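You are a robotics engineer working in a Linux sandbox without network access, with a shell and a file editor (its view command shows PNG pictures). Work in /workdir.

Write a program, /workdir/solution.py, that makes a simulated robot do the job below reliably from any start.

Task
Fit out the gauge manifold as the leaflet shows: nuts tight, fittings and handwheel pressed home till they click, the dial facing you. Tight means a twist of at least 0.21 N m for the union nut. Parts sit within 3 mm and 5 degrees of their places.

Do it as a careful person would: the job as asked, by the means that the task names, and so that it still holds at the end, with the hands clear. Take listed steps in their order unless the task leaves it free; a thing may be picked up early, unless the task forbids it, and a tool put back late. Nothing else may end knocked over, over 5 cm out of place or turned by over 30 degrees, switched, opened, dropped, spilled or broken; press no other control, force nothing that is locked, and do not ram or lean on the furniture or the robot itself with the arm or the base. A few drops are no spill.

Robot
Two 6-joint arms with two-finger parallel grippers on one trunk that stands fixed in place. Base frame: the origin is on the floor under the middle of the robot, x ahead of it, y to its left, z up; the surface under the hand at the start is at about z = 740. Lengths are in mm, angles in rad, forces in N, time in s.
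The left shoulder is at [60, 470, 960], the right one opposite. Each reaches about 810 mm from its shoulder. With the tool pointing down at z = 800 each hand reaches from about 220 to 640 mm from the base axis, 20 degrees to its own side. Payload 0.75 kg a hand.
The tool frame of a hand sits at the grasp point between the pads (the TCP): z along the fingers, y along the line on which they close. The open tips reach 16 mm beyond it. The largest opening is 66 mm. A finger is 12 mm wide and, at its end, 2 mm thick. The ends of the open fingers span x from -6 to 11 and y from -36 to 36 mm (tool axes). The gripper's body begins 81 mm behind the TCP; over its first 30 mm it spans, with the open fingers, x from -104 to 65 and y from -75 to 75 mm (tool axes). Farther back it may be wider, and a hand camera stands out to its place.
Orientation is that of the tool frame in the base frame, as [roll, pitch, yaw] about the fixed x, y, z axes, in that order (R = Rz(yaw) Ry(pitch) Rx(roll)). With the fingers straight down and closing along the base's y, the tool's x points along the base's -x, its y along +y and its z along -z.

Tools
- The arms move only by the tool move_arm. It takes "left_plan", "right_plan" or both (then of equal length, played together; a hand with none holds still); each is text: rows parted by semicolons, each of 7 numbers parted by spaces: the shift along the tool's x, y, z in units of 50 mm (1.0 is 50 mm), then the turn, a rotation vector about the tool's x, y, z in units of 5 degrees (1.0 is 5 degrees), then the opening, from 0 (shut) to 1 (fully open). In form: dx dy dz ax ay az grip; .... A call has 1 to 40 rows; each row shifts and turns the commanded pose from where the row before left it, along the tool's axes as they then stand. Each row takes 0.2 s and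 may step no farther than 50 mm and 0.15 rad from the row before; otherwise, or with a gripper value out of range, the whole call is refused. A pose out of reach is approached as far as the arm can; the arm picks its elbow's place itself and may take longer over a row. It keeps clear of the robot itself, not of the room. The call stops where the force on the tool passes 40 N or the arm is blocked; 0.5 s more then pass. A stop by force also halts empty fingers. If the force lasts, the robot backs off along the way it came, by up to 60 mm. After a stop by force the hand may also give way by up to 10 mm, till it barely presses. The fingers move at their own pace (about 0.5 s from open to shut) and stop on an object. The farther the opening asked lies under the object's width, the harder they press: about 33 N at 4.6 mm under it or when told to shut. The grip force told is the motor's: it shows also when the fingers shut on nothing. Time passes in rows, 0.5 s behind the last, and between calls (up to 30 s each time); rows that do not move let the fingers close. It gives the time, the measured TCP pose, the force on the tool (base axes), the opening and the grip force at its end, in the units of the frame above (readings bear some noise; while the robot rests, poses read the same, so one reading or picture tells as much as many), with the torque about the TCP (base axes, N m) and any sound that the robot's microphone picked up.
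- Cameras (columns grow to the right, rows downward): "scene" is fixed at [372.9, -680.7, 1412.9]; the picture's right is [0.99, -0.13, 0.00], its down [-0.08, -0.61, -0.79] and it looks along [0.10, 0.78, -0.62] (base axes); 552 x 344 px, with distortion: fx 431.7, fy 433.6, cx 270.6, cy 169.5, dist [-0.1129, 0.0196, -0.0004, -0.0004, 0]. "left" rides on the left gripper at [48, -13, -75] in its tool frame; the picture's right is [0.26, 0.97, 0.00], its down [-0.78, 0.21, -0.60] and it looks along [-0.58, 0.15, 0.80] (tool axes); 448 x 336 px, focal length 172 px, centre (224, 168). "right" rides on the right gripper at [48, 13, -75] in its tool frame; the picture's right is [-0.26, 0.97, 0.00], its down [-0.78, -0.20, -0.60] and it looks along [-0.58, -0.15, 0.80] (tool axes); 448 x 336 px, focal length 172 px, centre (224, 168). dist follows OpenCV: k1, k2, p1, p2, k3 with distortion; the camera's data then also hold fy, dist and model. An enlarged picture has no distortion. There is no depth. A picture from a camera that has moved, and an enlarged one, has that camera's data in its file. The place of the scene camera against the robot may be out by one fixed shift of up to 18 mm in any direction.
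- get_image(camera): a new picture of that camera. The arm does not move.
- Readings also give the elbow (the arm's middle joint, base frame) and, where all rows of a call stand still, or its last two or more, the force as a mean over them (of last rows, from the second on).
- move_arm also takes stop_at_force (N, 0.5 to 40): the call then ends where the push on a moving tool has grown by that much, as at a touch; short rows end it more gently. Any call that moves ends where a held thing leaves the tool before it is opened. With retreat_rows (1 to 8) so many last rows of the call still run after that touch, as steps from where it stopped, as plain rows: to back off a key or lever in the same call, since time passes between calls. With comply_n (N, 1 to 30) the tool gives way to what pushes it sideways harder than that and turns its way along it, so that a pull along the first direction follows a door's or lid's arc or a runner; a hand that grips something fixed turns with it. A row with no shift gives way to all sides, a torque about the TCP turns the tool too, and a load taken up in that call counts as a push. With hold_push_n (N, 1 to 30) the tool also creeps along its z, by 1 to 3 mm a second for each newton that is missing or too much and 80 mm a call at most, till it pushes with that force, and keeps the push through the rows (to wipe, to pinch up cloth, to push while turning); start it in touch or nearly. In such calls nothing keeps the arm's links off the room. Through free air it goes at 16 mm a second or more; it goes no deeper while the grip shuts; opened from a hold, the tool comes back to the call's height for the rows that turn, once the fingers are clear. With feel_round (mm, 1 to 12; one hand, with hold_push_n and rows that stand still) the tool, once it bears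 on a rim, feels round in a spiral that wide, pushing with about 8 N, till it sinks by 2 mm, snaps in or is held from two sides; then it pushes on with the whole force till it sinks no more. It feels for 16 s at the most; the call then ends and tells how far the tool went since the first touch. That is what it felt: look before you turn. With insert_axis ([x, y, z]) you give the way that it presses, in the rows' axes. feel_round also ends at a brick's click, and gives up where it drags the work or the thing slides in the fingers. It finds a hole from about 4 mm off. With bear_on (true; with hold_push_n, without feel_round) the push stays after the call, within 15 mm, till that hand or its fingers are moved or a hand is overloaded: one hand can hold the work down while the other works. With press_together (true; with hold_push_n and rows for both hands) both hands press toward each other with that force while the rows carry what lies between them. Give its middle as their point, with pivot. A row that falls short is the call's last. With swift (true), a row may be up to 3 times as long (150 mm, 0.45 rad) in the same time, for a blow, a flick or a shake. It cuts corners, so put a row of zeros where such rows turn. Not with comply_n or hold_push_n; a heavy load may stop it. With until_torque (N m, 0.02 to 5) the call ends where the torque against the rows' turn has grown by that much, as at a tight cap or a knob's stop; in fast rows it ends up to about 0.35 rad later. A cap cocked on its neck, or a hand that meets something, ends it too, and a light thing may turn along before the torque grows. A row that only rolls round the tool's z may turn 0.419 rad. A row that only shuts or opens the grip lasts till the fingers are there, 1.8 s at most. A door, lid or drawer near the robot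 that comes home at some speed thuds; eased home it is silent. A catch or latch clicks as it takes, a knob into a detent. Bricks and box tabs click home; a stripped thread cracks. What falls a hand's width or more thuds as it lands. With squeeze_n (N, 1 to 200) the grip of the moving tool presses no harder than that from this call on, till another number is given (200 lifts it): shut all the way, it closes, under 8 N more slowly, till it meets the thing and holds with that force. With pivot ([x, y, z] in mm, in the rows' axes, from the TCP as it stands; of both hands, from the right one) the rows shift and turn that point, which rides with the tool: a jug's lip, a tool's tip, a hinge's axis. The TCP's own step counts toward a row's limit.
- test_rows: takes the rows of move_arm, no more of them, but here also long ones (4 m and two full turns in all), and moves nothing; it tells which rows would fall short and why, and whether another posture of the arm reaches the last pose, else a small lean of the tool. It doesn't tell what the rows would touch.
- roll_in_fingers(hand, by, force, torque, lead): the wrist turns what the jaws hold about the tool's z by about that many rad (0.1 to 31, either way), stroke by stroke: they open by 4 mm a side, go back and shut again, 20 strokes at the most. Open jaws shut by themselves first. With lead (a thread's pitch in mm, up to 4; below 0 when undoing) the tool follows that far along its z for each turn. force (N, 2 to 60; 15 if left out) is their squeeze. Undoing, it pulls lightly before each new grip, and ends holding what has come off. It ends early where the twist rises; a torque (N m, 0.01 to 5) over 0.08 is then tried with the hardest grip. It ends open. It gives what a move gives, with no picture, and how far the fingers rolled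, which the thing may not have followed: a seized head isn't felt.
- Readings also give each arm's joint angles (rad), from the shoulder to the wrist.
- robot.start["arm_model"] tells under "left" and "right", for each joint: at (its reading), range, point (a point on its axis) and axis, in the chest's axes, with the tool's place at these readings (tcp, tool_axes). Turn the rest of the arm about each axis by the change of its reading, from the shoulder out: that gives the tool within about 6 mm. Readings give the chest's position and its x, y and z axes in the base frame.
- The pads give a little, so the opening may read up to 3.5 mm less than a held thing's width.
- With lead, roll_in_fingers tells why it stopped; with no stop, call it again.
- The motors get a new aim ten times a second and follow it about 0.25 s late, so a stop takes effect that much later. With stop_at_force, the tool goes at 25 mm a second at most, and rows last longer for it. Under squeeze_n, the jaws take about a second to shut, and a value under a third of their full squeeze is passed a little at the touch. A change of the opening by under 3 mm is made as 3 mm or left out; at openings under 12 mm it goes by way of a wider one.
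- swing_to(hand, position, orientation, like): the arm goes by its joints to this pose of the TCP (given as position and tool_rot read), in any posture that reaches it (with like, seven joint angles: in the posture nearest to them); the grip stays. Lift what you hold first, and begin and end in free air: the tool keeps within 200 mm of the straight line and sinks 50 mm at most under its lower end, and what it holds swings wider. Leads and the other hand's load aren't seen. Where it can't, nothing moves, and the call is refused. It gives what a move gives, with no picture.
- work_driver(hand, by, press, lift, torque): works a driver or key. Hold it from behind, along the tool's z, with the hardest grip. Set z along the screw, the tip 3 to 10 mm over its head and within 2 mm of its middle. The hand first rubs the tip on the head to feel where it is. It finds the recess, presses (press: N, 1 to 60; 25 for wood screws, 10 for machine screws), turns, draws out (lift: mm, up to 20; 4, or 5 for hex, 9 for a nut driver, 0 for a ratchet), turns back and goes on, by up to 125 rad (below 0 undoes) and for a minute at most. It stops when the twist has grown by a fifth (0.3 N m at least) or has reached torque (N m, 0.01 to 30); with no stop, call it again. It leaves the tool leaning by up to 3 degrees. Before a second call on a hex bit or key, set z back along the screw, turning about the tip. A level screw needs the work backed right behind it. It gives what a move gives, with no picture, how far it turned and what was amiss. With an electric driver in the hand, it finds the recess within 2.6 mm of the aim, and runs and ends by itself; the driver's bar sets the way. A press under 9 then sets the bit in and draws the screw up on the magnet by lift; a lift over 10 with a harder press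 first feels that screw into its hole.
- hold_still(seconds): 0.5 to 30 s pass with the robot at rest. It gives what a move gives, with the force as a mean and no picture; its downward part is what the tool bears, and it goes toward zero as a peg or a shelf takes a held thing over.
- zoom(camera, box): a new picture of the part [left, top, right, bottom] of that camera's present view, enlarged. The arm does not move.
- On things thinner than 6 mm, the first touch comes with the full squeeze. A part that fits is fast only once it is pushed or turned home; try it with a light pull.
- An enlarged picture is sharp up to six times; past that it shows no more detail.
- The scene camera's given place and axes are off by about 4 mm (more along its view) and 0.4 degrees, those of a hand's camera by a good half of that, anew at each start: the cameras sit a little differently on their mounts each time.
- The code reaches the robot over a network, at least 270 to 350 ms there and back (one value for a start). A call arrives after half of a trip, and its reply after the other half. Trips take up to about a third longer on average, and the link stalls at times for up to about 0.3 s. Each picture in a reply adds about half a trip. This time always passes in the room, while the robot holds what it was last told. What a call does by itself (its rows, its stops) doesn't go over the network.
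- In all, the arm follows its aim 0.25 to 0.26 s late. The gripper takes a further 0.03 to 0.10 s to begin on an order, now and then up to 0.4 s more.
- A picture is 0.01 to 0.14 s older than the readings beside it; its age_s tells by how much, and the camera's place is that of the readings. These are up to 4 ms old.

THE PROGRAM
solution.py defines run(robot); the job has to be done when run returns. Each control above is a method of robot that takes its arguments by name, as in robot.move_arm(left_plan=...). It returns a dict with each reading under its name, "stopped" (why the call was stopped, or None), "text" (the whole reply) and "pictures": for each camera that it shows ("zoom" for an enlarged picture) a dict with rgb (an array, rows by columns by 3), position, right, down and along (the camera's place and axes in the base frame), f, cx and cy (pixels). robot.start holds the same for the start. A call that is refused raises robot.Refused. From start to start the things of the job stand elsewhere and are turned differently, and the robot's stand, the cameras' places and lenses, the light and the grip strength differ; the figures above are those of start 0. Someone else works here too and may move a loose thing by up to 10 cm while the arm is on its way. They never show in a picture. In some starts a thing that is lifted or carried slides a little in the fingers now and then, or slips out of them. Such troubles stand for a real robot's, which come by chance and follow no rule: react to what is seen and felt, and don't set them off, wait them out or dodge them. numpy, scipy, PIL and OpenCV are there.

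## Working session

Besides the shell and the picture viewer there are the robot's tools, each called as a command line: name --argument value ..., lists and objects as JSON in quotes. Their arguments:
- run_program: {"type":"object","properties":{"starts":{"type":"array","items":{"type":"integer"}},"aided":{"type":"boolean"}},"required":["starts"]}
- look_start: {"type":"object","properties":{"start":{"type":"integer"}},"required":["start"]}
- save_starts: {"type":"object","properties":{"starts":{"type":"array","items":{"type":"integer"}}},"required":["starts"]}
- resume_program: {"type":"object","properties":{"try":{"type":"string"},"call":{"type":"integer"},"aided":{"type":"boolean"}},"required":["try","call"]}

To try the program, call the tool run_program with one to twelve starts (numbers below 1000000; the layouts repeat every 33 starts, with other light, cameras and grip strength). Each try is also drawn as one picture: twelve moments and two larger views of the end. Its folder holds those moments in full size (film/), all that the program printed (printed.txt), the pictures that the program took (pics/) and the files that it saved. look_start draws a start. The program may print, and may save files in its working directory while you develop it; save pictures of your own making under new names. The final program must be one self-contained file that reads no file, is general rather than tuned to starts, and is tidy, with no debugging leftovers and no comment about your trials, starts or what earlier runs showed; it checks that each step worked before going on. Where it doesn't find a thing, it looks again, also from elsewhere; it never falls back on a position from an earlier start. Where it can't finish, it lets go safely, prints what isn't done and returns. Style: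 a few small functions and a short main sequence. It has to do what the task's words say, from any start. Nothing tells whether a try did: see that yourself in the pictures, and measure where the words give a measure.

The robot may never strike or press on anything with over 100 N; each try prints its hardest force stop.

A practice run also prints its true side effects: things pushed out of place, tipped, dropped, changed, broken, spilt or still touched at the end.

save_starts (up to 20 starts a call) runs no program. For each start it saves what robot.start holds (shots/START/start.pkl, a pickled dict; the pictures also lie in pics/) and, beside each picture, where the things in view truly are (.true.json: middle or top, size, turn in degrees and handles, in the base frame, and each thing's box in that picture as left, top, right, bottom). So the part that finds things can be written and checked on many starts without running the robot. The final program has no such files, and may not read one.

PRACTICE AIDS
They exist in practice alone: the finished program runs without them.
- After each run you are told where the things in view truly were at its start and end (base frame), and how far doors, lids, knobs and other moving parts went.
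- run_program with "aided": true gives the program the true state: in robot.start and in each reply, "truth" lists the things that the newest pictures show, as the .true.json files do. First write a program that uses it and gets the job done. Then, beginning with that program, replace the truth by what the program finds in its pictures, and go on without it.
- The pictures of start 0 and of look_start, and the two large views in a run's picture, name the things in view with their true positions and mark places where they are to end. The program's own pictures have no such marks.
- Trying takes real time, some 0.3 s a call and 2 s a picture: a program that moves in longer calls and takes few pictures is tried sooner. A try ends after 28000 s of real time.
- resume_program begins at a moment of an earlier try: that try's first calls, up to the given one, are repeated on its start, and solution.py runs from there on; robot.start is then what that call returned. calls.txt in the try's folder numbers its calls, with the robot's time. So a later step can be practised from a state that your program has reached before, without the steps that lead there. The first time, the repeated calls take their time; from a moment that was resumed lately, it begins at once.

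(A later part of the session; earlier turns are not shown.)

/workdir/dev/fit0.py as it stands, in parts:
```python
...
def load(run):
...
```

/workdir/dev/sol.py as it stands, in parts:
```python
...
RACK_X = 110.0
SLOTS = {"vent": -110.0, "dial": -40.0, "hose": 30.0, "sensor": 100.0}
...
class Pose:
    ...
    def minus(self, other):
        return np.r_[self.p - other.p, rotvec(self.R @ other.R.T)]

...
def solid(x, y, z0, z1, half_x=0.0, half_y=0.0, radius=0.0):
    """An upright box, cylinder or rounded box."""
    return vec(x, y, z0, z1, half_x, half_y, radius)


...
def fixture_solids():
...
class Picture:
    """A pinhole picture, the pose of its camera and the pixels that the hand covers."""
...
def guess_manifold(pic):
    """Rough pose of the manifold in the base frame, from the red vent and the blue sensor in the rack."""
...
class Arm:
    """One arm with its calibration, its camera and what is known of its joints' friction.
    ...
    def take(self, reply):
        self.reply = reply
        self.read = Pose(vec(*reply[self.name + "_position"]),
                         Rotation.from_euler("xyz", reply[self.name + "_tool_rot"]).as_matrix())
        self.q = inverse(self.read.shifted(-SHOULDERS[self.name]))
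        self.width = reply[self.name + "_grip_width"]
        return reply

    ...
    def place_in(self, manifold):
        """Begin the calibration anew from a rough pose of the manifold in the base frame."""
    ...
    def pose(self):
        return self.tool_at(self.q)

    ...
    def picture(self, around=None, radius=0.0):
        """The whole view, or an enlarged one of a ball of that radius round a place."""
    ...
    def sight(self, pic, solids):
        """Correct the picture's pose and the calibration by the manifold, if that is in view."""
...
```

```bash
cd /workdir; cat dev/src/10_geometry.py dev/src/20_vision.py
```

```text
"""Fit out the gauge manifold: ferrules, union nuts, fittings, handwheel.

All places are in the manifold's frame (mm): the origin is on the bench under
the bar, x runs across it away from the robot, y along it and z up.  Each arm
calibrates itself in that frame from its own camera's pictures of the manifold.
"""
from dataclasses import dataclass

import cv2
import numpy as np
from scipy.ndimage import gaussian_filter1d, map_coordinates
from scipy.spatial.transform import Rotation

UP = np.array([0.0, 0.0, 1.0])
BENCH_Z = 740.0

# The manifold and its rack.
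PORTS = {"dial": 120.0, "sensor": 54.0, "vent": -12.0, "hose": -78.0}
PORT_TOP, VALVE_Y = 55.7, -144.0
FEET_Y = (87.0, -111.0)
RACK_X = 110.0
SLOTS = {"vent": -110.0, "dial": -40.0, "hose": 30.0, "sensor": 100.0}

# The arms.
UPPER_ARM, FOREARM, HAND, ELBOW_BEND = 305.87, 300.0, 199.8, 0.196
SHOULDERS = {"left": np.array([60.0, 470.0, 960.0]), "right": np.array([60.0, -470.0, 960.0])}
FULL_OPENING = 66.0
PAD_X, TIP_Z = 3.15, 16.0


class Failed(Exception):
    """A step could not be done."""


# ---------------------------------------------------------------- geometry

def vec(*values):
    return np.array(values, float)


def unit(v):
    return v / np.linalg.norm(v, axis=-1, keepdims=True)


def rot_z(a):
    c, s = np.cos(a), np.sin(a)
    return np.array([[c, -s, 0], [s, c, 0], [0, 0, 1]])


def rot_y(a):
    c, s = np.cos(a), np.sin(a)
    return np.array([[c, 0, s], [0, 1, 0], [-s, 0, c]])


def turn(rotvec):
    return Rotation.from_rotvec(rotvec).as_matrix()


def rotvec(R):
    return Rotation.from_matrix(R).as_rotvec()


def attitude(yaw, tilt):
    """Tool axes: fingers down, leaning `tilt` degrees toward the heading `yaw`."""
    return rot_z(np.radians(yaw)) @ rot_y(np.pi - np.radians(tilt))


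@dataclass
class Pose:
    p: np.ndarray
    R: np.ndarray

    def __matmul__(self, other):
        if isinstance(other, Pose):
            return Pose(self.p + self.R @ other.p, self.R @ other.R)
        return self.p + np.asarray(other, float) @ self.R.T

    def inv(self):
        return Pose(-self.R.T @ self.p, self.R.T)

    def shifted(self, by):
        return Pose(self.p + by, self.R)

    def nudged(self, step):
        """Shifted by step[:3] and turned about its own origin by step[3:]."""
        return Pose(self.p + step[:3], turn(step[3:]) @ self.R)

    def minus(self, other):
        return np.r_[self.p - other.p, rotvec(self.R @ other.R.T)]

    def swung(self, centre, angle):
        """Turned about the upright line through `centre`."""
        Q = rot_z(angle)
        return Pose(centre + Q @ (self.p - centre), Q @ self.R)


def upright(p):
    return Pose(np.array(p, float), np.eye(3))


def links(q):
    """Joint points, joint axes and tool pose, measured from the shoulder."""
    waist = rot_z(q[0])
    fore = waist @ rot_y(q[1] + q[2])
    rolled = fore @ rot_z(q[3])
    R = rolled @ rot_y(q[4]) @ rot_z(q[5])
    elbow = UPPER_ARM * (waist @ rot_y(q[1] + ELBOW_BEND))[:, 2]
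    wrist = elbow + FOREARM * fore[:, 2]
    points = np.array([0 * UP, 0 * UP, elbow, wrist, wrist, wrist])
    axes = np.array([UP, waist[:, 1], waist[:, 1], fore[:, 2], rolled[:, 1], R[:, 2]])
    return points, axes, Pose(wrist + HAND * R[:, 2], R)


def forward(q):
    return links(q)[2]


def inverse(pose):
    """Joint angles for a tool pose measured from the shoulder."""
    w = pose.p - HAND * pose.R[:, 2]
    bend = np.arccos(np.clip((w @ w - UPPER_ARM ** 2 - FOREARM ** 2) / (2 * UPPER_ARM * FOREARM), -1, 1))
    lean = np.arctan2(np.hypot(w[0], w[1]), w[2]) - np.arctan2(
        FOREARM * np.sin(bend), UPPER_ARM + FOREARM * np.cos(bend))
    waist = np.arctan2(w[1], w[0])
    W = (rot_z(waist) @ rot_y(lean + bend)).T @ pose.R
    return vec(waist, lean - ELBOW_BEND, bend + ELBOW_BEND, np.arctan2(W[1, 2], W[0, 2]),
               np.arccos(np.clip(W[2, 2], -1, 1)), np.arctan2(W[2, 1], -W[2, 0]))


def jacobian(q, point):
    """How a point riding on the tool shifts, and the tool turns, with each joint."""
    points, axes, _ = links(q)
    return np.vstack([np.cross(axes, point - points).T, axes.T])


def solid(x, y, z0, z1, half_x=0.0, half_y=0.0, radius=0.0):
    """An upright box, cylinder or rounded box."""
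    return vec(x, y, z0, z1, half_x, half_y, radius)


def clearance(points, solids):
    """Signed distance from each point to the nearest solid."""
    s, p = np.asarray(solids), points[..., None, :]
    d = np.abs(p[..., :2] - s[:, :2]) - s[:, 4:6]
    side = np.linalg.norm(np.maximum(d, 0), axis=-1) + np.minimum(d.max(-1), 0) - s[:, 6]
    level = np.maximum(s[:, 2] - p[..., 2], p[..., 2] - s[:, 3])
    outside = np.hypot(np.maximum(side, 0), np.maximum(level, 0))
    return (outside + np.minimum(np.maximum(side, level), 0)).min(-1)


def hidden(eye, points, solids):
    """Which points have a solid's bounding box between them and the eye."""
    s = np.asarray(solids)
    half = s[:, 4:6] + 0.9 * s[:, 6:] - 0.5
    low, high = np.c_[s[:, :2] - half, s[:, 2] + 0.5], np.c_[s[:, :2] + half, s[:, 3] - 0.5]
    start, way = points[:, None], (eye - points)[:, None] + 1e-9
    a, b = (low - start) / way, (high - start) / way
    enter, leave = np.minimum(a, b).max(-1), np.maximum(a, b).min(-1)
    return ((enter < leave) & (leave > 0) & (enter < 1)).any(1)


def fixture_solids():
    solids = [solid(0, -4.7, 10, 38, 18.5, 164), solid(0, 172, 10, 38, 15, 14),
              solid(0, VALVE_Y, 38, 50, radius=13), solid(0, VALVE_Y, 50, 62, radius=4),
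              solid(RACK_X, -5, 0, 25, 15, 130), solid(RACK_X, -5, 0, 6.5, 15, 148)]
    solids += [solid(0, y, 0, 10.5, 39, 10.5) for y in FEET_Y]
    solids += [solid(x, y, 10, 13.7, radius=5.8) for x in (-31, 31) for y in FEET_Y]
    return solids + [solid(0, y, 38, PORT_TOP, radius=12.5) for y in PORTS.values()]


def finger_corners(width, side):
    """Cross-sections (level, corner, xyz) of one finger in the tool frame."""
    levels = [(TIP_Z, -1.7, 8.0, 0.0, 2.4), (-33, -19, 18.2, 4.7, 23), (-52, -27, 31, 6.5, 26), (-60, -24, 28, 7, 26)]
    return np.array([[(x, side * (width / 2 + y), z) for x, y in ((x0, y0), (x1, y0), (x1, y1), (x0, y1))]
                     for z, x0, x1, y0, y1 in levels])


# ---------------------------------------------------------------- pictures

class Picture:
    """A pinhole picture, the pose of its camera and the pixels that the hand covers."""

    def __init__(self, data, pose=None):
        self.rgb = data["rgb"].astype(np.float32)
        self.f, self.centre = data["f"], vec(data["cx"], data["cy"]) - 0.5
        self.size = vec(*self.rgb.shape[1::-1])
        axes = turn(rotvec(np.column_stack([data["right"], data["down"], data["along"]])))
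        self.pose = pose or Pose(np.array(data["position"], float), axes)
        self.covered = np.zeros(self.rgb.shape[:2], np.uint8)
        grey = self.rgb.mean(2)
        self.grey = grey / np.clip(np.percentile(grey, 75), 60, None)

    def pixels(self, local):
        return self.centre + self.f * local[..., :2] / np.maximum(local[..., 2:], 1.0)

    def project(self, points):
        return self.pixels(self.pose.inv() @ points)

    def on_level(self, uv, z):
        """Where the ray through a pixel meets the height z."""
        ray = self.pose.R @ np.r_[(uv - self.centre) / self.f, 1.0]
        return self.pose.p + ray * (z - self.pose.p[2]) / min(ray[2], -1e-6)

    def cover(self, points):
        hull = cv2.convexHull(self.project(points).clip(-1e4, 1e4).astype(np.int32))
        cv2.fillConvexPoly(self.covered, hull, 1)
        cv2.polylines(self.covered, [hull], True, 1, 7)

    def shows(self, uv):
        inside = ((uv > 3) & (uv < self.size - 4)).all(-1)
        u, v = np.moveaxis(np.round(uv).clip(0, self.size - 1).astype(int), -1, 0)
        return inside & (self.covered[v, u] == 0)


# An edge model is an array (sample, 3, xyz) of point, tangent and way to the brighter side.

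def line(a, b, bright, count):
    a, b = vec(*a), vec(*b)
    points = a + (np.arange(count)[:, None] + 0.5) / count * (b - a)
    return np.stack(np.broadcast_arrays(points, unit(b - a), vec(*bright)), 1)


def circle(centre, radius, bright_outside, count=24):
    a = np.arange(count) * 2 * np.pi / count
    out = np.c_[np.cos(a), np.sin(a), 0 * a]
    return np.stack([vec(*centre) + radius * out, np.cross(UP, out), out if bright_outside else -out], 1)


def hexagon(centre, radius):
    corners = [centre + radius * vec(np.sin(a), np.cos(a), 0) for a in np.arange(7) * np.pi / 3]
    return np.concatenate([line(a, b, unit(centre - (a + b) / 2), 2) for a, b in zip(corners, corners[1:])])


def outline(a, b, out, z0, z1, eye, bright_outside, count):
    """The outline of an upright face from a to b: its foot if it faces the eye, else its top."""
    out = vec(*out, 0)
    z = z0 if (eye[:2] - a) @ out[:2] > 0 else z1
    return line((*a, z), (*b, z), out if bright_outside else -out, count)


def fixture_edges(eye):
    edges = [hexagon(vec(x, y, 13.7), 5.8) for x in (-31, 31) for y in FEET_Y]
    edges += [hexagon(vec(RACK_X + 0.7, y, 6.7), 5.9) for y in (-144.8, 135.2)]
    for y in PORTS.values():
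        edges += [circle((0, y, PORT_TOP), 8.77, True), circle((0, y, PORT_TOP), 11.73, False)]
    edges.append(outline((-15, -168.5), (15, -168.5), (0, -1), 9.6, 38.1, eye, False, 5))
    for s in (-1, 1):
        edges.append(outline((18.5 * s, -165), (18.5 * s, 155), (s, 0), 9.6, 38.1, eye, False, 30))
        x = RACK_X + 0.7 + 14.9 * s
        edges.append(outline((x, -130), (x, 120), (s, 0), 0, 25, eye, True, 24))
        for y in FEET_Y:
            edges.append(outline((39.2 * s, y - 8), (39.2 * s, y + 8), (s, 0), 0, 10.6, eye, True, 5))
            edges += [outline((22 * s, y + 10.5 * t), (38 * s, y + 10.5 * t), (0, t), 0, 10.6, eye, True, 5)
                      for t in (-1, 1)]
    return np.concatenate(edges)


def finger_edges(width):
    edges = []
    for s in (-1, 1):
        y = s * width / 2
        outer, back = vec(8.0, y + 2.4 * s, TIP_Z), vec(0.206, 0.425 * s, -1)
        inner, flank = vec(-1.7, y, TIP_Z), vec(-0.35, 0.096 * s, -1)
        edges += [line(outer + back, outer + 25 * back, (0, s, 1), 14),
                  line((7.0, y, TIP_Z), (-0.7, y, TIP_Z), (0, -s, 0), 10),
                  line(inner + flank, inner + 40 * flank, (0, -s, 0), 14)]
    return np.concatenate(edges)


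def project_edges(pic, edges, in_camera):
    """Pixels of the samples and their normals toward the brighter side."""
    points = edges[:, 0]
    uv = pic.pixels(in_camera @ points)
    along = pic.pixels(in_camera @ (points + 0.1 * edges[:, 1])) - uv
    bright = pic.pixels(in_camera @ (points + 0.1 * edges[:, 2])) - uv
    normal = unit(np.c_[-along[:, 1], along[:, 0]] + 1e-12)
    return uv, normal * np.sign((normal * bright).sum(1))[:, None]


def find_steps(image, uv, normal, reach):
    """Offset along each normal of the best dark-to-bright step, and its strength."""
    t = np.arange(-reach - 2, reach + 2.01, 0.5)
    at = uv[:, None] + t[:, None] * normal[:, None]
    profile = map_coordinates(image, [at[..., 1], at[..., 0]], order=1, mode="nearest")
    slope = 2 * gaussian_filter1d(profile, 1.6, axis=1, order=1, mode="nearest")
    peak = (slope >= np.roll(slope, 1, 1)) & (slope >= np.roll(slope, -1, 1)) & (np.abs(t) <= reach)
    merit = np.where(peak, slope * np.exp(-0.5 * (t / reach) ** 2), 0)
    i, k = np.arange(len(uv)), merit.argmax(1).clip(1, len(t) - 2)
    before, top, after = slope[i, k - 1], slope[i, k], slope[i, k + 1]
    offset = t[k] + 0.25 * (before - after) / np.minimum(before - 2 * top + after, -1e-6)
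    return offset, np.where(merit[i, k] > 0, top, 0)


@dataclass
class Fit:
    pose: Pose
    information: np.ndarray
    found: int
    share: float


def align(pic, model, prior, spread, reach, start=None, thing=None):
    """Refine a pose until the model's edges lie on the picture's.

    model(pose) gives pairs of image and edges.  The pose is that of the edges'
    frame, or, where `thing` gives that frame, the pose of the camera.
    `spread` is the covariance of `prior`, `reach` the first search range in pixels.
    """
    pose, stiffness = start or prior, np.linalg.inv(spread)
    finest = 1.5 * np.sqrt(pic.f / 172)
    in_camera = (lambda x: x.inv() @ thing) if thing else (lambda x: pic.pose.inv() @ x)
    steps = np.diag([1e-2] * 3 + [1e-4] * 3)
    for reach in np.geomspace(max(reach, 1.5 * finest), finest, 5):
        points, normals, targets, weights = [], [], [], []
        for image, edges in model(pose):
            uv, normal = project_edges(pic, edges, in_camera(pose))
            seen = pic.shows(uv)
            offset, strength = find_steps(image, uv[seen], normal[seen], reach)
            points.append(edges[seen, 0])
            normals.append(normal[seen])
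            targets.append(uv[seen] + offset[:, None] * normal[seen])
            weights.append(np.clip(strength / 0.05, 0, 1) * (strength > 0.012))
        points, normals, targets, weights = map(np.concatenate, (points, normals, targets, weights))

        def misfit(x):
            return ((pic.pixels(in_camera(x) @ points) - targets) * normals).sum(1)

        for _ in range(3):
            r = misfit(pose)
            J = np.array([(misfit(pose.nudged(d)) - r) / d.sum() for d in steps]).T
            w = weights ** 2 / (1 + (4 * r / reach) ** 2) / (0.4 * reach) ** 2
            information = J.T @ (w[:, None] * J)
            pose = pose.nudged(-np.linalg.solve(information + stiffness,
                                                J.T @ (w * r) + stiffness @ pose.minus(prior)))
    good = (weights > 0.25) & (np.abs(misfit(pose)) < 0.5 * finest)
    return Fit(pose, information, int(good.sum()), good.sum() / max(len(good), 1))


def spread_of(shift, degrees):
    return np.diag(np.r_[np.broadcast_to(shift, 3), np.radians(np.broadcast_to(degrees, 3))] ** 2.0)


def edge_field(image, blur, floor):
    """Gradient directions of the image, fading out where it is flat."""
    smooth = cv2.GaussianBlur(image, (0, 0), blur)
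    gradient = np.dstack([cv2.Sobel(smooth, cv2.CV_32F, 1, 0), cv2.Sobel(smooth, cv2.CV_32F, 0, 1)]) / 8
    return gradient / (np.linalg.norm(gradient, axis=2, keepdims=True) + floor)


def coarse_turns(pic, edges, degrees):
    """The few turns of the camera, within so many degrees, that best lay the edges on the picture."""
    field = edge_field(pic.grey, 1.6 * pic.f / 172, 0.012) * (pic.covered == 0)[..., None]
    _, normal = project_edges(pic, edges, pic.pose.inv())
    across, about = np.arange(-degrees, degrees + 0.1, 0.8), np.arange(-degrees, degrees + 0.1, 2.0) * 0.7
    turns = np.radians(np.stack(np.meshgrid(across, across, about), -1).reshape(-1, 3))
    local = pic.pose.inv() @ edges[:, 0]
    score = []
    for chunk in np.array_split(turns, len(turns) // 500 + 1):
        uv = pic.pixels(local @ turn(chunk))
        u, v = np.moveaxis(np.round(uv).clip(0, pic.size - 1).astype(int), -1, 0)
        score.append((field[v, u] * normal).sum((1, 2)))
    score, best = np.concatenate(score), []
    for _ in range(4):
        best.append(turns[score.argmax()])
        score[np.linalg.norm((turns - best[-1]) * [1, 1, 0.5], axis=1) < np.radians(2)] = -np.inf
    return [Pose(pic.pose.p, pic.pose.R @ turn(t)) for t in best]


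def locate_camera(pic, solids, spread):
    """Fit the camera's pose to the manifold in its picture; None if the manifold is not made out."""
    def model(pose):
        edges = fixture_edges(pose.p)
        return [(pic.grey, edges[~hidden(pose.p, edges[:, 0], solids)])]

    distance = np.linalg.norm(pic.pose.p - vec(0, np.clip(pic.pose.p[1], -150, 150), 40))
    doubt = np.sqrt(np.diag(spread)[3:].max()) + np.sqrt(np.diag(spread)[:3].max()) / distance
    if doubt > np.radians(1.2):
        starts, reach = coarse_turns(pic, model(pic.pose)[0][1], min(13, 3 * np.degrees(doubt))), 0.035
    else:
        starts, reach = [pic.pose], 2.5 * doubt
    fit = max((align(pic, model, pic.pose, spread, reach * pic.f, start, upright([0, 0, 0])) for start in starts),
              key=lambda fit: fit.found * fit.share)
    return fit if fit.found >= (100 if len(starts) > 1 else 30) and fit.share > 0.55 else None


def colour_blobs(pic, channel):
    """Middles of the largest patches in which one colour channel clearly leads."""
    rgb = cv2.GaussianBlur(pic.rgb, (0, 0), 1)
    lead = (rgb[..., channel] + 10) / (np.delete(rgb, channel, 2).max(2) + 10)
    mask = (lead > (1.7, 1.25, 1.45)[channel]) & (pic.covered == 0)
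    _, _, stats, middles = cv2.connectedComponentsWithStats(mask.astype(np.uint8))
    order = 1 + np.argsort(-stats[1:, cv2.CC_STAT_AREA])[:12]
    return [(middles[i], stats[i, cv2.CC_STAT_AREA]) for i in order]


def guess_manifold(pic):
    """Rough pose of the manifold in the base frame, from the red vent and the blue sensor in the rack."""
    def candidates(channel, height, face):
        for uv, area in colour_blobs(pic, channel):
            place = pic.on_level(uv, BENCH_Z + height)
            size = area * ((pic.pose.inv() @ place)[2] / pic.f) ** 2 / face
            if 0.25 < size < 2.5:
                yield place, abs(np.log(size))

    span, guesses = SLOTS["sensor"] - SLOTS["vent"], []
    for vent, vent_doubt in candidates(0, 68, 600):
        for sensor, sensor_doubt in candidates(2, 70, 1400):
            way = sensor - vent
            stretch, heading = np.hypot(*way[:2]) / span, np.arctan2(-way[0], way[1])
            if 0.8 < stretch < 1.25 and abs(heading) < 0.8:
                middle = vec(*(vent + sensor)[:2] / 2, BENCH_Z)
                origin = middle - rot_z(heading) @ vec(RACK_X, SLOTS["vent"] + span / 2, 0)
                guesses.append((vent_doubt + sensor_doubt + 8 * abs(stretch - 1), Pose(origin, rot_z(heading))))
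    return min(guesses, key=lambda guess: guess[0])[1] if guesses else None
```

```bash
cd /workdir; cat dev/src/30_arm.py; cat dev/build.py; cat dev/lib0.py; cat dev/mont.py
```

```text
# ---------------------------------------------------------------- the arms

READING_NOISE = spread_of(0.35, 0.08)
JOINT_PLAY = np.radians([0.15, 1.1, 0.3, 0.25, 0.2, 0.15])


class Arm:
    """One arm with its calibration, its camera and what is known of its joints' friction.

    The calibration holds the shoulder's place (3), the joints' zero errors (6)
    and the error of the camera's mount (6).
    """

    def __init__(self, robot, name):
        self.robot, self.name = robot, name
        self.side = 1 if name == "left" else -1
        self.take(robot.start)
        self.aim, self.opening = self.q, self.width
        self.sag, self.play, self.sense = np.zeros(6), JOINT_PLAY.copy(), np.zeros(6)
        self.mount = self.read.inv() @ Picture(robot.start["pictures"][name]).pose
        self.mount_spread = spread_of(2.5, 0.3)
        self.place_in(upright([0, 0, 0]))
        self.held = None

    def take(self, reply):
        self.reply = reply
        self.read = Pose(vec(*reply[self.name + "_position"]),
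                         Rotation.from_euler("xyz", reply[self.name + "_tool_rot"]).as_matrix())
        self.q = inverse(self.read.shifted(-SHOULDERS[self.name]))
        self.width = reply[self.name + "_grip_width"]
        return reply

    # Calibration.

    def place_in(self, manifold):
        """Begin the calibration anew from a rough pose of the manifold in the base frame."""
        self.sightings = []
        self.first = np.r_[manifold.inv() @ SHOULDERS[self.name], -rotvec(manifold.R)[2], np.zeros(11)]
        self.calibration = self.first.copy()
        self.first_spread = np.diag(np.r_[18, 18, 5, np.radians([2.5, 1, 1, 3, 2, 3]), np.zeros(6)] ** 2)
        self.first_spread[9:, 9:] = self.mount_spread
        self.spread = self.first_spread

    @property
    def shoulder(self):
        return self.calibration[:3]

    @property
    def eye(self):
        """The camera's pose in the tool frame."""
        return self.mount.nudged(self.calibration[9:])

    def tool_at(self, q):
        return forward(q + self.calibration[3:9]).shifted(self.shoulder)

    @property
    def pose(self):
        return self.tool_at(self.q)

    def joints_for(self, pose):
        return inverse(pose.shifted(-self.shoulder)) - self.calibration[3:9]

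    def camera_at(self, q):
        """The camera's pose and its derivative by the calibration."""
        tool = self.tool_at(q)
        camera = tool @ self.eye
        joints = jacobian(q + self.calibration[3:9], camera.p - self.shoulder)
        return camera, np.hstack([np.eye(6)[:, :3], joints, np.kron(np.eye(2), tool.R)])

    def learn(self, fit):
        """Add a sighting of the manifold and solve the calibration again."""
        weight = np.linalg.solve(np.eye(6) + fit.information @ READING_NOISE, fit.information)
        self.sightings.append((self.q, fit.pose, weight))
        stiffness = np.linalg.inv(self.first_spread)
        for _ in range(3 if len(self.sightings) < 6 else 1):
            normal, pull = stiffness.copy(), stiffness @ (self.first - self.calibration)
            for q, seen, weight in self.sightings:
                camera, J = self.camera_at(q)
                miss = seen.minus(camera)
                trust = 1.0 if len(self.sightings) < 6 else 1 / (1 + miss @ weight @ miss / 30)
                normal += trust * J.T @ weight @ J
                pull += trust * J.T @ weight @ miss
            self.spread = np.linalg.inv(normal)
            self.calibration = self.calibration + self.spread @ pull

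    def measure_mount(self):
        """Find the camera's place on the hand from the open fingertips in its picture."""
        reply = self.robot.zoom(camera=self.name, box=[144, 92, 304, 212])
        pic = Picture(reply["pictures"]["zoom"], self.mount)
        edges, tool = finger_edges(self.width), upright([0, 0, 0])
        dark = np.minimum(pic.rgb.mean(2), 70) / 130
        rough = align(pic, lambda _: [(dark, edges)], self.mount, self.mount_spread, 30, thing=tool)
        fit = align(pic, lambda _: [(pic.grey, edges)], self.mount, self.mount_spread, 5, rough.pose, tool)
        if fit.share < 0.75:
            return False
        self.mount = fit.pose
        self.mount_spread = np.linalg.inv(fit.information + np.linalg.inv(self.mount_spread)) + spread_of(0.15, 0.02)
        return True

    # Pictures.

    def picture(self, around=None, radius=0.0):
        """The whole view, or an enlarged one of a ball of that radius round a place."""
        camera = self.pose @ self.eye
        if around is None:
            data = self.robot.get_image(camera=self.name)["pictures"][self.name]
        else:
            view = self.robot.start["pictures"][self.name]
            local, size = camera.inv() @ around, vec(*view["rgb"].shape[1::-1])
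            half = size / size[1] * np.clip(view["f"] * radius / local[2], size[1] / 12, size[1] / 2.1)
            middle = np.clip(vec(view["cx"], view["cy"]) + view["f"] * local[:2] / local[2], half, size - half)
            box = [int(v) for v in np.r_[middle - half, middle + half]]
            data = self.robot.zoom(camera=self.name, box=box)["pictures"]["zoom"]
        pic = Picture(data, camera)
        for side in (-1, 1):
            corners = self.pose @ finger_corners(self.width, side)
            pic.cover(corners[:2].reshape(-1, 3))
            pic.cover(corners[1:].reshape(-1, 3))
        return pic

    def sight(self, pic, solids):
        """Correct the picture's pose and the calibration by the manifold, if that is in view."""
        _, J = self.camera_at(self.q)
        fit = locate_camera(pic, solids, J @ self.spread @ J.T + READING_NOISE)
        if fit:
            self.learn(fit)
            pic.pose = fit.pose
        return fit

    # Motion.

    def rows_through(self, aims):
        """Rows that lead the commanded pose through these joint angles."""
        rows = []
        for aim in aims:
            start, end = forward(self.aim), forward(aim)
            step = end.minus(start)
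            count = int(max(np.linalg.norm(step[:3]) / 48, np.linalg.norm(step[3:]) / 0.145)) + 1
            for k in range(count):
                R = start.nudged(step * k / count).R
                rows.append(np.r_[R.T @ step[:3] / 50, np.degrees(R.T @ step[3:]) / 5] / count)
            self.aim = aim
        return rows

    def play_rows(self, rows, **options):
        for at in range(0, len(rows), 40):
            plan = "; ".join(" ".join(f"{v:.5f}" for v in (*row, self.opening / FULL_OPENING))
                             for row in rows[at:at + 40])
            if self.take(self.robot.move_arm(**{self.name + "_plan": plan}, **options))["stopped"]:
                break
        return self.reply

    def drive(self, path, rest=1, free=True, **options):
        """Lead the joints along a path, aiming beyond it by their friction and sag."""
        aims, last, run = [], self.q, np.zeros(6)
        for q in path:
            step = q - last
            moves = np.abs(step) > np.radians(0.02)
            run = np.where(moves & (np.sign(step) != self.sense), 0, run) + np.abs(step)
            self.sense = np.where(moves, np.sign(step), self.sense)
            aims.append(q + self.sense * self.play - self.sag)
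            last = q
        reply = self.play_rows(self.rows_through(aims) + [np.zeros(6)] * rest, **options)
        if reply["stopped"]:
            self.aim = self.q + self.sense * self.play - self.sag
        elif free:
            self.sag += (self.q - last) * np.where(run > np.radians(0.5), 0.7, 0.3)
        return reply

    def straight(self, goal, step=30.0, start=None):
        """Joint angles along the straight line to a pose."""
        start = start or self.pose
        way = goal.minus(start)
        count = int(max(np.linalg.norm(way[:3]) / step, np.linalg.norm(way[3:]) / 0.11)) + 1
        return [self.joints_for(start.nudged(way * k / count)) for k in range(1, count + 1)]

    def go(self, goal, step=30.0, **options):
        return self.drive(self.straight(goal, step), **options)

    def swing(self, goal):
        """Go by the joints, in free air."""
        way = self.joints_for(goal) - self.q
        count = int(np.abs(way / [0.06, 0.06, 0.09, 0.12, 0.12, 0.12]).max()) + 1
        return self.drive([self.q + way * k / count for k in range(1, count + 1)])

    def grip(self, opening, **options):
        self.opening = float(np.clip(opening, 0, FULL_OPENING))
        return self.play_rows([np.zeros(6)] * 2, **options)

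    def stretch(self, pose):
        """Distance from the shoulder to the wrist."""
        return np.linalg.norm(pose.p - HAND * pose.R[:, 2] - self.shoulder)

    def heading_to(self, place):
        return np.degrees(np.arctan2(*(place - self.shoulder)[1::-1]))
import sys,glob,os
os.chdir(os.path.dirname(os.path.abspath(__file__)))
s=''.join(open(f).read() for f in sorted(glob.glob('src/*.py')))
open('sol.py','w').write(s)
for f in sys.argv[1:]: s+='\n\n'+open(f).read()
compile(s,'solution.py','exec')
open('../solution.py','w').write(s)
import numpy as np, pickle, time
from scipy.spatial.transform import Rotation as Rot
np.set_printoptions(precision=2,suppress=True,linewidth=170)
DOWN=np.diag([-1.,1,-1])
SH={'left':np.array([60,470,960.]),'right':np.array([60,-470,960.])}
def Rz(a): return Rot.from_euler('z',a,degrees=True).as_matrix()
def Ry(a): return Rot.from_euler('y',a,degrees=True).as_matrix()
def att(yaw,tilt=0): return Rz(yaw)@Ry(-tilt)@DOWN
def reach(h,p,R): return np.linalg.norm(np.array(p)-199.8*R[:,2]-SH[h])
class Bot:
    def __init__(s,robot):
        s.r=robot;s.last=robot.start;s.log=[];s.g={'left':1,'right':1}
        s.cmd={h:s.pose(h) for h in SH}
    def pose(s,h): return np.array(s.last[h+'_position']),Rot.from_euler('xyz',s.last[h+'_tool_rot']).as_matrix()
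    def rows(s,h,p,R,step=35,hold=0,turn=0.12):
        p0,R0=s.cmd[h]; p=np.array(p,float);g=s.g[h]
        rv=Rot.from_matrix(R0.T@R).as_rotvec()
        n=int(max(1,np.ceil(np.linalg.norm(p-p0)/step),np.ceil(np.linalg.norm(rv)/turn)))
        rows=[];Rc=R0
        for i in range(n):
            d=Rc.T@(p-p0)/n/50
            rows.append(' '.join(f'{v:.5f}' for v in [*d,*np.degrees(rv)/n/5,g]))
            Rc=Rc@Rot.from_rotvec(rv/n).as_matrix()
        s.cmd[h]=(p,R)
        return rows+[f'0 0 0 0 0 0 {g}']*hold
    def go(s,h,p,R,g=None,step=35,hold=0,say=True,turn=0.12,**kw):
        if g is not None: s.g[h]=g
        rows=s.rows(h,p,R,step,hold,turn)
        r=s.last=s.r.move_arm(**{h+'_plan':';'.join(rows)},**kw)
        pm,Rm=s.pose(h)
        if say: print(h,np.array(p),'reach %.0f'%reach(h,p,R),'err',pm-p,np.degrees(Rot.from_matrix(Rm@R.T).as_rotvec()),'F',r[h+'_wrist_force'],r['t'],r['stopped'])
        return r
    def pic(s,cam,box=None,tag=''):
        r=s.r.get_image(camera=cam) if box is None else s.r.zoom(camera=cam,box=list(box))
        c=r['pictures'][cam if box is None else 'zoom']
        s.log.append(dict(cam=cam,pic=c,tag=tag,box=box,truth=r.get('truth'),state={k:v for k,v in s.last.items() if k not in('pictures','text','truth','arm_model')}))
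        return c
    def save(s): pickle.dump(s.log,open('log.pkl','wb'))
def _z(a): c,s=np.cos(a),np.sin(a); return np.array([[c,-s,0],[s,c,0],[0,0,1]])
def _y(a): c,s=np.cos(a),np.sin(a); return np.array([[c,0,s],[0,1,0],[-s,0,c]])
L1,L2,L3,PHI=305.87,300.,199.8,np.arctan2(59.55,300)
def fk(h,q):
    A=_z(q[0]);F=A@_y(q[1]+q[2]);R=F@_z(q[3])@_y(q[4])@_z(q[5])
    return SH[h]+L1*(A@_y(q[1]+PHI))[:,2]+L2*F[:,2]+L3*R[:,2],R
def ik(h,p,R):
    w=p-L3*R[:,2]-SH[h];d=np.linalg.norm(w)
    e=np.arccos(np.clip((d*d-L1*L1-L2*L2)/(2*L1*L2),-1,1))
    a=np.arctan2(np.hypot(w[0],w[1]),w[2])-np.arctan2(L2*np.sin(e),L1+L2*np.cos(e))
    q0=np.arctan2(w[1],w[0]);W=(_z(q0)@_y(a+e)).T@R
    return np.array([q0,a-PHI,e+PHI,np.arctan2(W[1,2],W[0,2]),np.arccos(W[2,2]),np.arctan2(W[2,1],-W[2,0])])
def jac(h,q):
    p,R=fk(h,q);J=[]
    for e in np.eye(6)*1e-5:
        p1,R1=fk(h,q+e);J.append(np.r_[(p1-p)/1000,Rot.from_matrix(R1@R.T).as_rotvec()]/1e-5)
    return np.array(J).T
import sys
from PIL import Image, ImageDraw
def mont(files,out,cols=2,scale=1.0,label=True):
    ims=[Image.open(f).convert('RGB') for f in files]
    ims=[i.resize((int(i.width*scale),int(i.height*scale)),Image.LANCZOS) for i in ims]
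    w=max(i.width for i in ims);h=max(i.height for i in ims)
    rows=(len(ims)+cols-1)//cols
    M=Image.new('RGB',(w*cols,h*rows))
    for k,(i,f) in enumerate(zip(ims,files)):
        if label: ImageDraw.Draw(i).text((3,3),'/'.join(f.split('/')[-3:]),fill=(255,255,0))
        M.paste(i,((k%cols)*w,(k//cols)*h))
    M.save(out)
if __name__=='__main__':
    mont(sys.argv[4:],sys.argv[1],int(sys.argv[2]),float(sys.argv[3]))
```

View /workdir/start0/pics/000_scene.png

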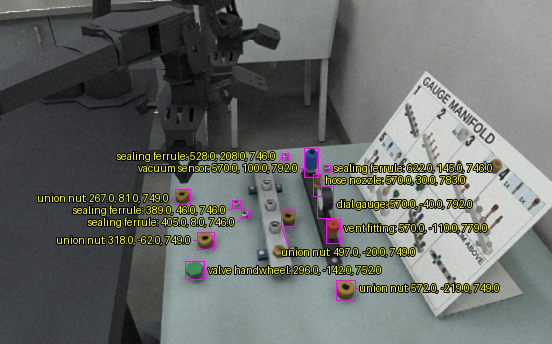

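```bash
cd /workdir; ls runs/005_start0 runs/005_start0/pics | head -60; cat shots/0/pics/000_scene.true.json | python3 -c "
import json,sys
d=json.load(sys.stdin)
print(type(d))
for t in (d if isinstance(d,list) else d.get('things',d)): print(t)
"; ls pics | head
```

```text
runs/005_start0:
calls.txt
film
film.png
log.pkl
pics
printed.txt
solution.py

runs/005_start0/pics:
000_left.json
000_left.png
000_right.json
000_right.png
000_scene.json
000_scene.png
005_scene.json
005_scene.png
009_left.json
009_left.png
012_left.json
012_left.png
016_left.json
016_left.png
020_left.json
020_left.png
021_zoom.json
021_zoom.png
025_left.json
025_left.png
028_left.json
028_left.png
032_left.json
032_left.png
036_left.json
036_left.png
037_zoom.json
037_zoom.png
041_left.json
041_left.png
044_left.json
044_left.png
048_left.json
048_left.png
052_left.json
052_left.png
053_zoom.json
053_zoom.png
057_left.json
057_left.png
060_left.json
060_left.png
064_left.json
064_left.png
068_left.json
068_left.png
069_zoom.json
069_zoom.png
072_left.json
072_left.png
<class 'dict'>
{'name': 'sealing ferrule', 'centre': [389.0, 46.0, 746.0], 'size': [16.0, 16.0, 12.0], 'yaw': 141.0, 'tilt': 0, 'foot_top_z': [740.0, 752.0], 'box': [232, 200, 240, 208]}
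{'name': 'sealing ferrule', 'centre': [405.0, 8.0, 746.0], 'size': [16.0, 16.0, 12.0], 'yaw': 50.0, 'tilt': 0, 'foot_top_z': [740.0, 752.0], 'box': [241, 210, 248, 218]}
{'name': 'sealing ferrule', 'centre': [622.0, 145.0, 746.0], 'size': [16.0, 16.0, 12.0], 'yaw': -171.0, 'tilt': 0, 'foot_top_z': [740.0, 752.0], 'box': [323, 165, 330, 172]}
{'name': 'sealing ferrule', 'centre': [528.0, 208.0, 746.0], 'size': [16.0, 16.0, 12.0], 'yaw': -154.0, 'tilt': 0, 'foot_top_z': [740.0, 752.0], 'box': [282, 153, 288, 160]}
{'name': 'union nut', 'centre': [318.0, -62.0, 749.0], 'size': [32.0, 32.0, 19.0], 'yaw': 62.0, 'tilt': 0, 'foot_top_z': [740.0, 759.0], 'box': [197, 232, 214, 249]}
{'name': 'dial gauge', 'centre': [570.0, -40.0, 792.0], 'size': [49.0, 22.0, 96.0], 'yaw': -90.0, 'tilt': 0, 'foot_top_z': [744.0, 840.0], 'box': [317, 186, 333, 218]}
{'name': 'union nut', 'centre': [572.0, -219.0, 749.0], 'size': [32.0, 32.0, 19.0], 'yaw': 45.0, 'tilt': 0, 'foot_top_z': [740.0, 759.0], 'box': [336, 280, 355, 300]}
{'name': 'vacuum sensor', 'centre': [570.0, 100.0, 792.0], 'size': [30.0, 30.0, 96.0], 'yaw': -90.0, 'tilt': 0, 'foot_top_z': [744.0, 840.0], 'box': [304, 148, 318, 177]}
{'name': 'union nut', 'centre': [497.0, -20.0, 749.0], 'size': [32.0, 32.0, 19.0], 'yaw': 105.0, 'tilt': 0, 'foot_top_z': [740.0, 759.0], 'box': [281, 210, 295, 226]}
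{'name': 'vent fitting', 'centre': [570.0, -110.0, 779.0], 'size': [25.0, 25.0, 70.0], 'yaw': -90.0, 'tilt': 0, 'foot_top_z': [744.0, 814.0], 'box': [326, 219, 340, 243]}
{'name': 'union nut', 'centre': [267.0, 81.0, 749.0], 'size': [32.0, 32.0, 19.0], 'yaw': -156.0, 'tilt': 0, 'foot_top_z': [740.0, 759.0], 'box': [175, 189, 190, 204]}
{'name': 'hose nozzle', 'centre': [570.0, 30.0, 783.0], 'size': [18.0, 18.0, 78.0], 'yaw': -90.0, 'tilt': 0, 'foot_top_z': [744.0, 822.0], 'box': [313, 174, 321, 196]}
{'name': 'valve handwheel', 'centre': [296.0, -142.0, 752.0], 'size': [32.0, 32.0, 24.0], 'yaw': 15.0, 'tilt': 0, 'foot_top_z': [740.0, 764.0], 'box': [185, 261, 204, 279]}
```

```bash
cd /workdir; python3 dev/build.py; cat runs/005_start0/solution.py | tail -40; python3 - <<'E'
import pickle
L=pickle.load(open('runs/005_start0/log.pkl','rb'))
print(len(L)); print([(l['cam'][0],l['tag'],l['box']) for l in L][:14]); print(L[1]['state'].keys()); print(L[1]['pic'].keys())
L=pickle.load(open('runs/007_start0/log.pkl','rb'))
print([(l['cam'][0],l['tag'],l['box']) for l in L])
S=pickle.load(open('shots/0/start.pkl','rb')); print(S.keys())
E
```

```text
import sys; sys.path.insert(0,'/workdir/dev')
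from lib0 import *
def run(robot):
    b=Bot(robot)
    T={t['name']:t for t in robot.start['truth']} if isinstance(robot.start['truth'],list) else print(robot.start['truth'])
    c=np.array(T['dial gauge']['centre'])+[-110,35,0]; c[2]=780
    print(robot.test_rows(left_plan='0 0 0 0 0 0 1; -8 -8 0 0 0 0 1')['text'])
    b.go('left',[260,380,980],att(0)); b.go('right',[260,-380,980],att(0))
    b.pic('scene')
    rng=np.random.default_rng(1)
    for h,sg in(('left',1),('right',-1)):
        n=0
        while n<22:
            yaw=-sg*rng.uniform(-20,85);tilt=rng.uniform(-10,35)
            R=att(yaw,tilt)
            along=R@np.array([-.58,.15*sg,.8]);d=rng.uniform(150,300)
            cam=c+[0,rng.uniform(-60,60),0]-d*(along+0.35*R[:,0]*rng.uniform(0.3,1.5))
            p=cam-R@np.array([48,-13*sg,-75])
            if reach(h,p,R)>595 or p[2]<(835 if p[0]<c[0]+10 else 880) or p[0]<260 or p[0]>c[0]+80 or sg*p[1]<-120: continue
            p0,R0=b.cmd[h]
            b.go(h,(p+p0)/2+[0,0,40] if reach(h,(p+p0)/2+[0,0,40],R0)<595 else p0+[0,0,20],R0,say=False)
            b.go(h,p,R,hold=3);b.pic(h);n+=1
            if n%4==0: b.pic(h,[112,30,336,198])
        b.go(h,b.cmd[h][0]+[-30,sg*30,50],b.cmd[h][1])
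        b.go(h,[260,sg*380,980],att(0))
    b.save()
55
[('s', '', None), ('l', '', None), ('l', '', None), ('l', '', None), ('l', '', None), ('l', '', [112, 30, 336, 198]), ('l', '', None), ('l', '', None), ('l', '', None), ('l', '', None), ('l', '', [112, 30, 336, 198]), ('l', '', None), ('l', '', None), ('l', '', None)]
dict_keys(['stopped', 't', 'left_position', 'left_tool_rot', 'left_wrist_force', 'left_mean force', 'left_ft_torque', 'left_grip_width', 'left_finger_force', 'left_joint angles', 'left_elbow', 'right_position', 'right_tool_rot', 'right_wrist_force', 'right_mean force', 'right_ft_torque', 'right_grip_width', 'right_finger_force', 'right_joint angles', 'right_elbow', "left joints allow a turn about the tool's z of", 'chest position', 'chest axes'])
dict_keys(['position', 'right', 'down', 'along', 'f', 'cx', 'cy', 'age_s', 'rgb'])
[('s', 'side', [np.float64(127.70680389320745), np.float64(179.05708686151075), np.float64(347.70680389320745), np.float64(329.05708686151075)]), ('s', 'side', [np.float64(223.7367770938033), np.float64(221.7946597469478), np.float64(315.7367770938033), np.float64(279.7946597469478)]), ('s', 'side', [np.float64(127.70680389320745), np.float64(179.05708686151075), np.float64(347.70680389320745), np.float64(329.05708686151075)]), ('s', 'side', [np.float64(223.7367770938033), np.float64(221.7946597469478), np.float64(315.7367770938033), np.float64(279.7946597469478)]), ('s', 'side', [np.float64(127.70680389320745), np.float64(179.05708686151075), np.float64(347.70680389320745), np.float64(329.05708686151075)]), ('s', 'side', [np.float64(223.7367770938033), np.float64(221.7946597469478), np.float64(315.7367770938033), np.float64(279.7946597469478)]), ('s', 'side', [np.float64(127.70680389320745), np.float64(179.05708686151075), np.float64(347.70680389320745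), np.float64(329.05708686151075)]), ('s', 'side', [np.float64(223.7367770938033), np.float64(221.7946597469478), np.float64(315.7367770938033), np.float64(279.7946597469478)]), ('l', 'fing', None), ('l', 'fing', [150, 95, 298, 206]), ('l', 'fing', None), ('l', 'fing', [150, 95, 298, 206]), ('l', 'fing', None), ('l', 'fing', [150, 95, 298, 206]), ('l', 'fing', None), ('l', 'fing', [150, 95, 298, 206]), ('l', 'fing', None), ('l', 'fing', [150, 95, 298, 206]), ('r', 'fing', None), ('r', 'fing', [150, 95, 298, 206]), ('r', 'fing', None), ('r', 'fing', [150, 95, 298, 206]), ('r', 'fing', None), ('r', 'fing', [150, 95, 298, 206]), ('r', 'fing', None), ('r', 'fing', [150, 95, 298, 206]), ('r', 'fing', None), ('r', 'fing', [150, 95, 298, 206])]
dict_keys(['stopped', 'text', 't', 'left_position', 'left_tool_rot', 'left_wrist_force', 'left_ft_torque', 'left_grip_width', 'left_finger_force', 'left_joint angles', 'left_elbow', 'right_position', 'right_tool_rot', 'right_wrist_force', 'right_ft_torque', 'right_grip_width', 'right_finger_force', 'right_joint angles', 'right_elbow', 'chest position', 'chest axes', 'pictures', 'arm_model'])
```

```bash
cd /workdir; cat > dev/t_cal.py <<'E'
import sys,pickle,time; sys.path.insert(0,'/workdir/dev')
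from sol import *
np.set_printoptions(precision=2,suppress=True,linewidth=170)
class Fake:
    def __init__(s,start): s.start=start
    def get_image(s,camera): return {'pictures':{camera:s.next}}
    def zoom(s,camera,box): return {'pictures':{'zoom':s.next}}
for st in (0,6,8):
    S=pickle.load(open(f'shots/{st}/start.pkl','rb')); L=pickle.load(open(f'runs/005_start{st}/log.pkl','rb'))
    r=Fake(S); sp=dict(S['pictures']['scene'])
    K=np.array([[sp['f'],0,sp['cx']],[0,sp['fy'],sp['cy']],[0,0,1]]); K2=K.copy(); K2[1,1]=K[0,0]
    sp['rgb']=cv2.undistort(sp['rgb'],K,np.array(sp['dist']),None,K2)
    M=guess_manifold(Picture(sp)); print('start',st,M.p)
    solids=fixture_solids()+[solid(RACK_X,y,25,100,radius=15) for y in SLOTS.values()]
    for h in ('left','right'):
        a=Arm(r,h); a.place_in(M); out=[]
        for l in L:
            if l['cam']!=h or l['box']: continue
            a.take(l['state']); r.next=l['pic']; pic=a.picture(); p0=pic.pose; t=time.time()
            f=a.sight(pic,solids)
            if f: d=f.pose.minus(p0); out.append('%d/%.2f %.1fmm %.2fd'%(f.found,f.share,np.linalg.norm(d[:3]),np.degrees(np.linalg.norm(d[3:]))))
            else: out.append('--')
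        print(h,' | '.join(out)); print('   ',a.calibration[:3],np.degrees(a.calibration[3:9]),a.calibration[9:12],np.degrees(a.calibration[12:]),'%.2fs'%(time.time()-t))
E
python3 dev/t_cal.py
```

```text
start 0 [461.29   0.84 740.  ]
left 231/0.89 6.6mm 7.58d | 269/0.79 4.0mm 0.46d | 213/0.88 0.8mm 0.10d | 318/0.95 1.6mm 0.09d | 282/0.86 0.6mm 0.12d | 212/0.94 0.5mm 0.12d | 299/0.94 0.4mm 0.09d | 331/0.93 0.3mm 0.08d | 308/0.89 0.4mm 0.04d | 308/0.86 0.4mm 0.09d | 284/0.76 0.8mm 0.07d | 287/0.94 0.1mm 0.08d | 284/0.86 0.2mm 0.07d | 260/0.84 0.2mm 0.06d | 295/0.90 0.5mm 0.13d | 276/0.85 0.1mm 0.09d | 252/0.85 0.2mm 0.08d | 280/0.92 0.3mm 0.07d | 247/0.76 0.3mm 0.10d | 271/0.86 0.2mm 0.04d | 205/0.92 0.4mm 0.05d | 277/0.86 0.3mm 0.04d
    [-399.52  466.98  221.93] [-1.34  0.33  0.06  4.35 -0.08  2.31] [ 3.33 -2.42 -3.68] [-0.14  0.12  0.04] 0.03s
right 201/0.74 8.2mm 2.21d | 231/0.73 1.2mm 0.67d | 268/0.70 0.5mm 0.18d | 248/0.92 0.5mm 0.10d | 152/0.62 0.6mm 0.15d | 210/0.94 0.3mm 0.04d | 220/0.62 0.5mm 0.12d | 205/0.92 0.3mm 0.03d | 158/0.70 0.4mm 0.03d | 205/0.82 0.3mm 0.07d | 207/0.82 0.2mm 0.07d | 156/0.78 0.1mm 0.04d | 174/0.87 0.2mm 0.04d | 219/0.87 0.3mm 0.06d | 153/0.62 0.2mm 0.05d | 207/0.88 0.3mm 0.05d | 268/0.91 0.1mm 0.05d | 165/0.85 0.1mm 0.06d | 210/0.65 0.3mm 0.01d | 243/0.66 0.3mm 0.07d | 133/0.65 0.2mm 0.02d | 240/0.76 0.3mm 0.04d
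    [-393.87 -471.73  221.01] [-0.22 -0.18  0.21  1.2   1.41  0.23] [-0.56 -0.12 -1.33] [-0.12  0.03  0.  ] 0.03s
start 6 [469.33 -95.37 740.  ]
left 221/0.92 11.3mm 0.64d | 262/0.83 2.5mm 0.61d | 288/0.93 0.4mm 0.05d | 308/0.88 0.8mm 0.11d | 286/0.92 0.3mm 0.12d | 253/0.81 1.0mm 0.11d | 291/0.91 0.4mm 0.09d | 265/0.82 0.5mm 0.07d | 241/0.81 0.4mm 0.09d | 256/0.84 0.3mm 0.10d | 289/0.84 0.6mm 0.08d | 253/0.90 0.3mm 0.10d | 179/0.76 0.4mm 0.07d | 166/0.81 0.4mm 0.09d | 237/0.90 0.3mm 0.05d | 182/0.77 0.2mm 0.05d | 169/0.80 0.3mm 0.06d | 268/0.91 0.4mm 0.10d | 279/0.89 0.2mm 0.08d | 178/0.69 0.4mm 0.09d | 310/0.93 0.6mm 0.06d | 167/0.89 0.2mm 0.09d
    [-402.64  569.11  220.93] [-0.16  0.23 -0.51  0.57 -0.04 -0.44] [-1.89  2.18  0.98] [-0.01  0.35 -0.02] 0.03s
right 219/0.81 9.8mm 1.93d | 224/0.90 2.9mm 0.99d | 178/0.77 0.9mm 0.13d | 216/0.83 0.6mm 0.09d | 230/0.96 1.0mm 0.12d | 237/0.88 0.3mm 0.07d | 243/0.96 0.3mm 0.07d | 299/0.86 0.6mm 0.08d | 230/0.77 0.4mm 0.05d | 248/0.75 0.2mm 0.05d | 195/0.91 0.2mm 0.10d | 268/0.88 0.3mm 0.04d | 302/0.93 0.1mm 0.05d | 294/0.79 0.3mm 0.05d | 247/0.84 0.3mm 0.12d | 261/0.70 0.2mm 0.04d | 306/0.84 0.2mm 0.09d | 258/0.86 0.1mm 0.04d | 179/0.72 0.6mm 0.06d | 221/0.81 0.3mm 0.05d | 231/0.82 0.4mm 0.07d | 278/0.95 0.3mm 0.03d
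    [-401.5  -371.41  221.12] [-0.19 -0.03  0.12  0.87 -0.77 -2.34] [ 0.33 -0.08 -1.62] [ 0.16 -0.09 -0.02] 0.03s
start 8 [507.99  44.75 740.  ]
left 153/0.71 7.1mm 2.35d | 224/0.71 3.0mm 0.56d | 201/0.80 0.7mm 0.20d | 235/0.84 1.3mm 0.37d | 236/0.73 0.7mm 0.21d | 264/0.72 0.1mm 0.08d | 146/0.88 0.5mm 0.03d | 239/0.77 0.1mm 0.07d | 277/0.78 0.3mm 0.06d | 243/0.71 0.3mm 0.04d | 252/0.70 0.3mm 0.05d | 250/0.67 0.3mm 0.05d | 199/0.75 0.3mm 0.03d | 249/0.70 0.1mm 0.04d | 204/0.71 0.3mm 0.04d | 238/0.78 0.2mm 0.03d | 251/0.79 0.3mm 0.09d | 220/0.72 0.2mm 0.05d | 210/0.82 0.2mm 0.03d | 238/0.74 0.2mm 0.07d | 209/0.69 0.3mm 0.03d | 205/0.85 0.1mm 0.03d
    [-449.68  419.9   222.28] [ 0.41  0.26 -0.09 -0.83  0.3  -1.29] [ 0.2  -1.48 -0.72] [-0.06 -0.01  0.  ] 0.03s
right 176/0.70 12.3mm 4.51d | 234/0.75 4.4mm 0.64d | 260/0.69 0.8mm 0.14d | 196/0.66 1.0mm 0.13d | 210/0.88 0.5mm 0.07d | 211/0.60 0.7mm 0.14d | 149/0.77 0.6mm 0.05d | 173/0.69 0.4mm 0.10d | 171/0.78 0.4mm 0.04d | 150/0.78 0.6mm 0.05d | 212/0.65 0.3mm 0.04d | 194/0.84 0.5mm 0.09d | 178/0.84 0.7mm 0.06d | 233/0.76 0.4mm 0.06d | 229/0.64 0.6mm 0.05d | 210/0.78 0.5mm 0.04d | 214/0.87 0.3mm 0.08d | 196/0.89 0.2mm 0.02d | 221/0.64 0.3mm 0.09d | 187/0.67 0.2mm 0.09d | 165/0.72 0.2mm 0.06d | 208/0.67 0.3mm 0.06d
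    [-452.13 -525.28  222.58] [-0.79 -0.28  0.15  3.47 -1.02  0.65] [ 1.35 -0.53 -3.46] [-0.21  0.07  0.02] 0.03s
```

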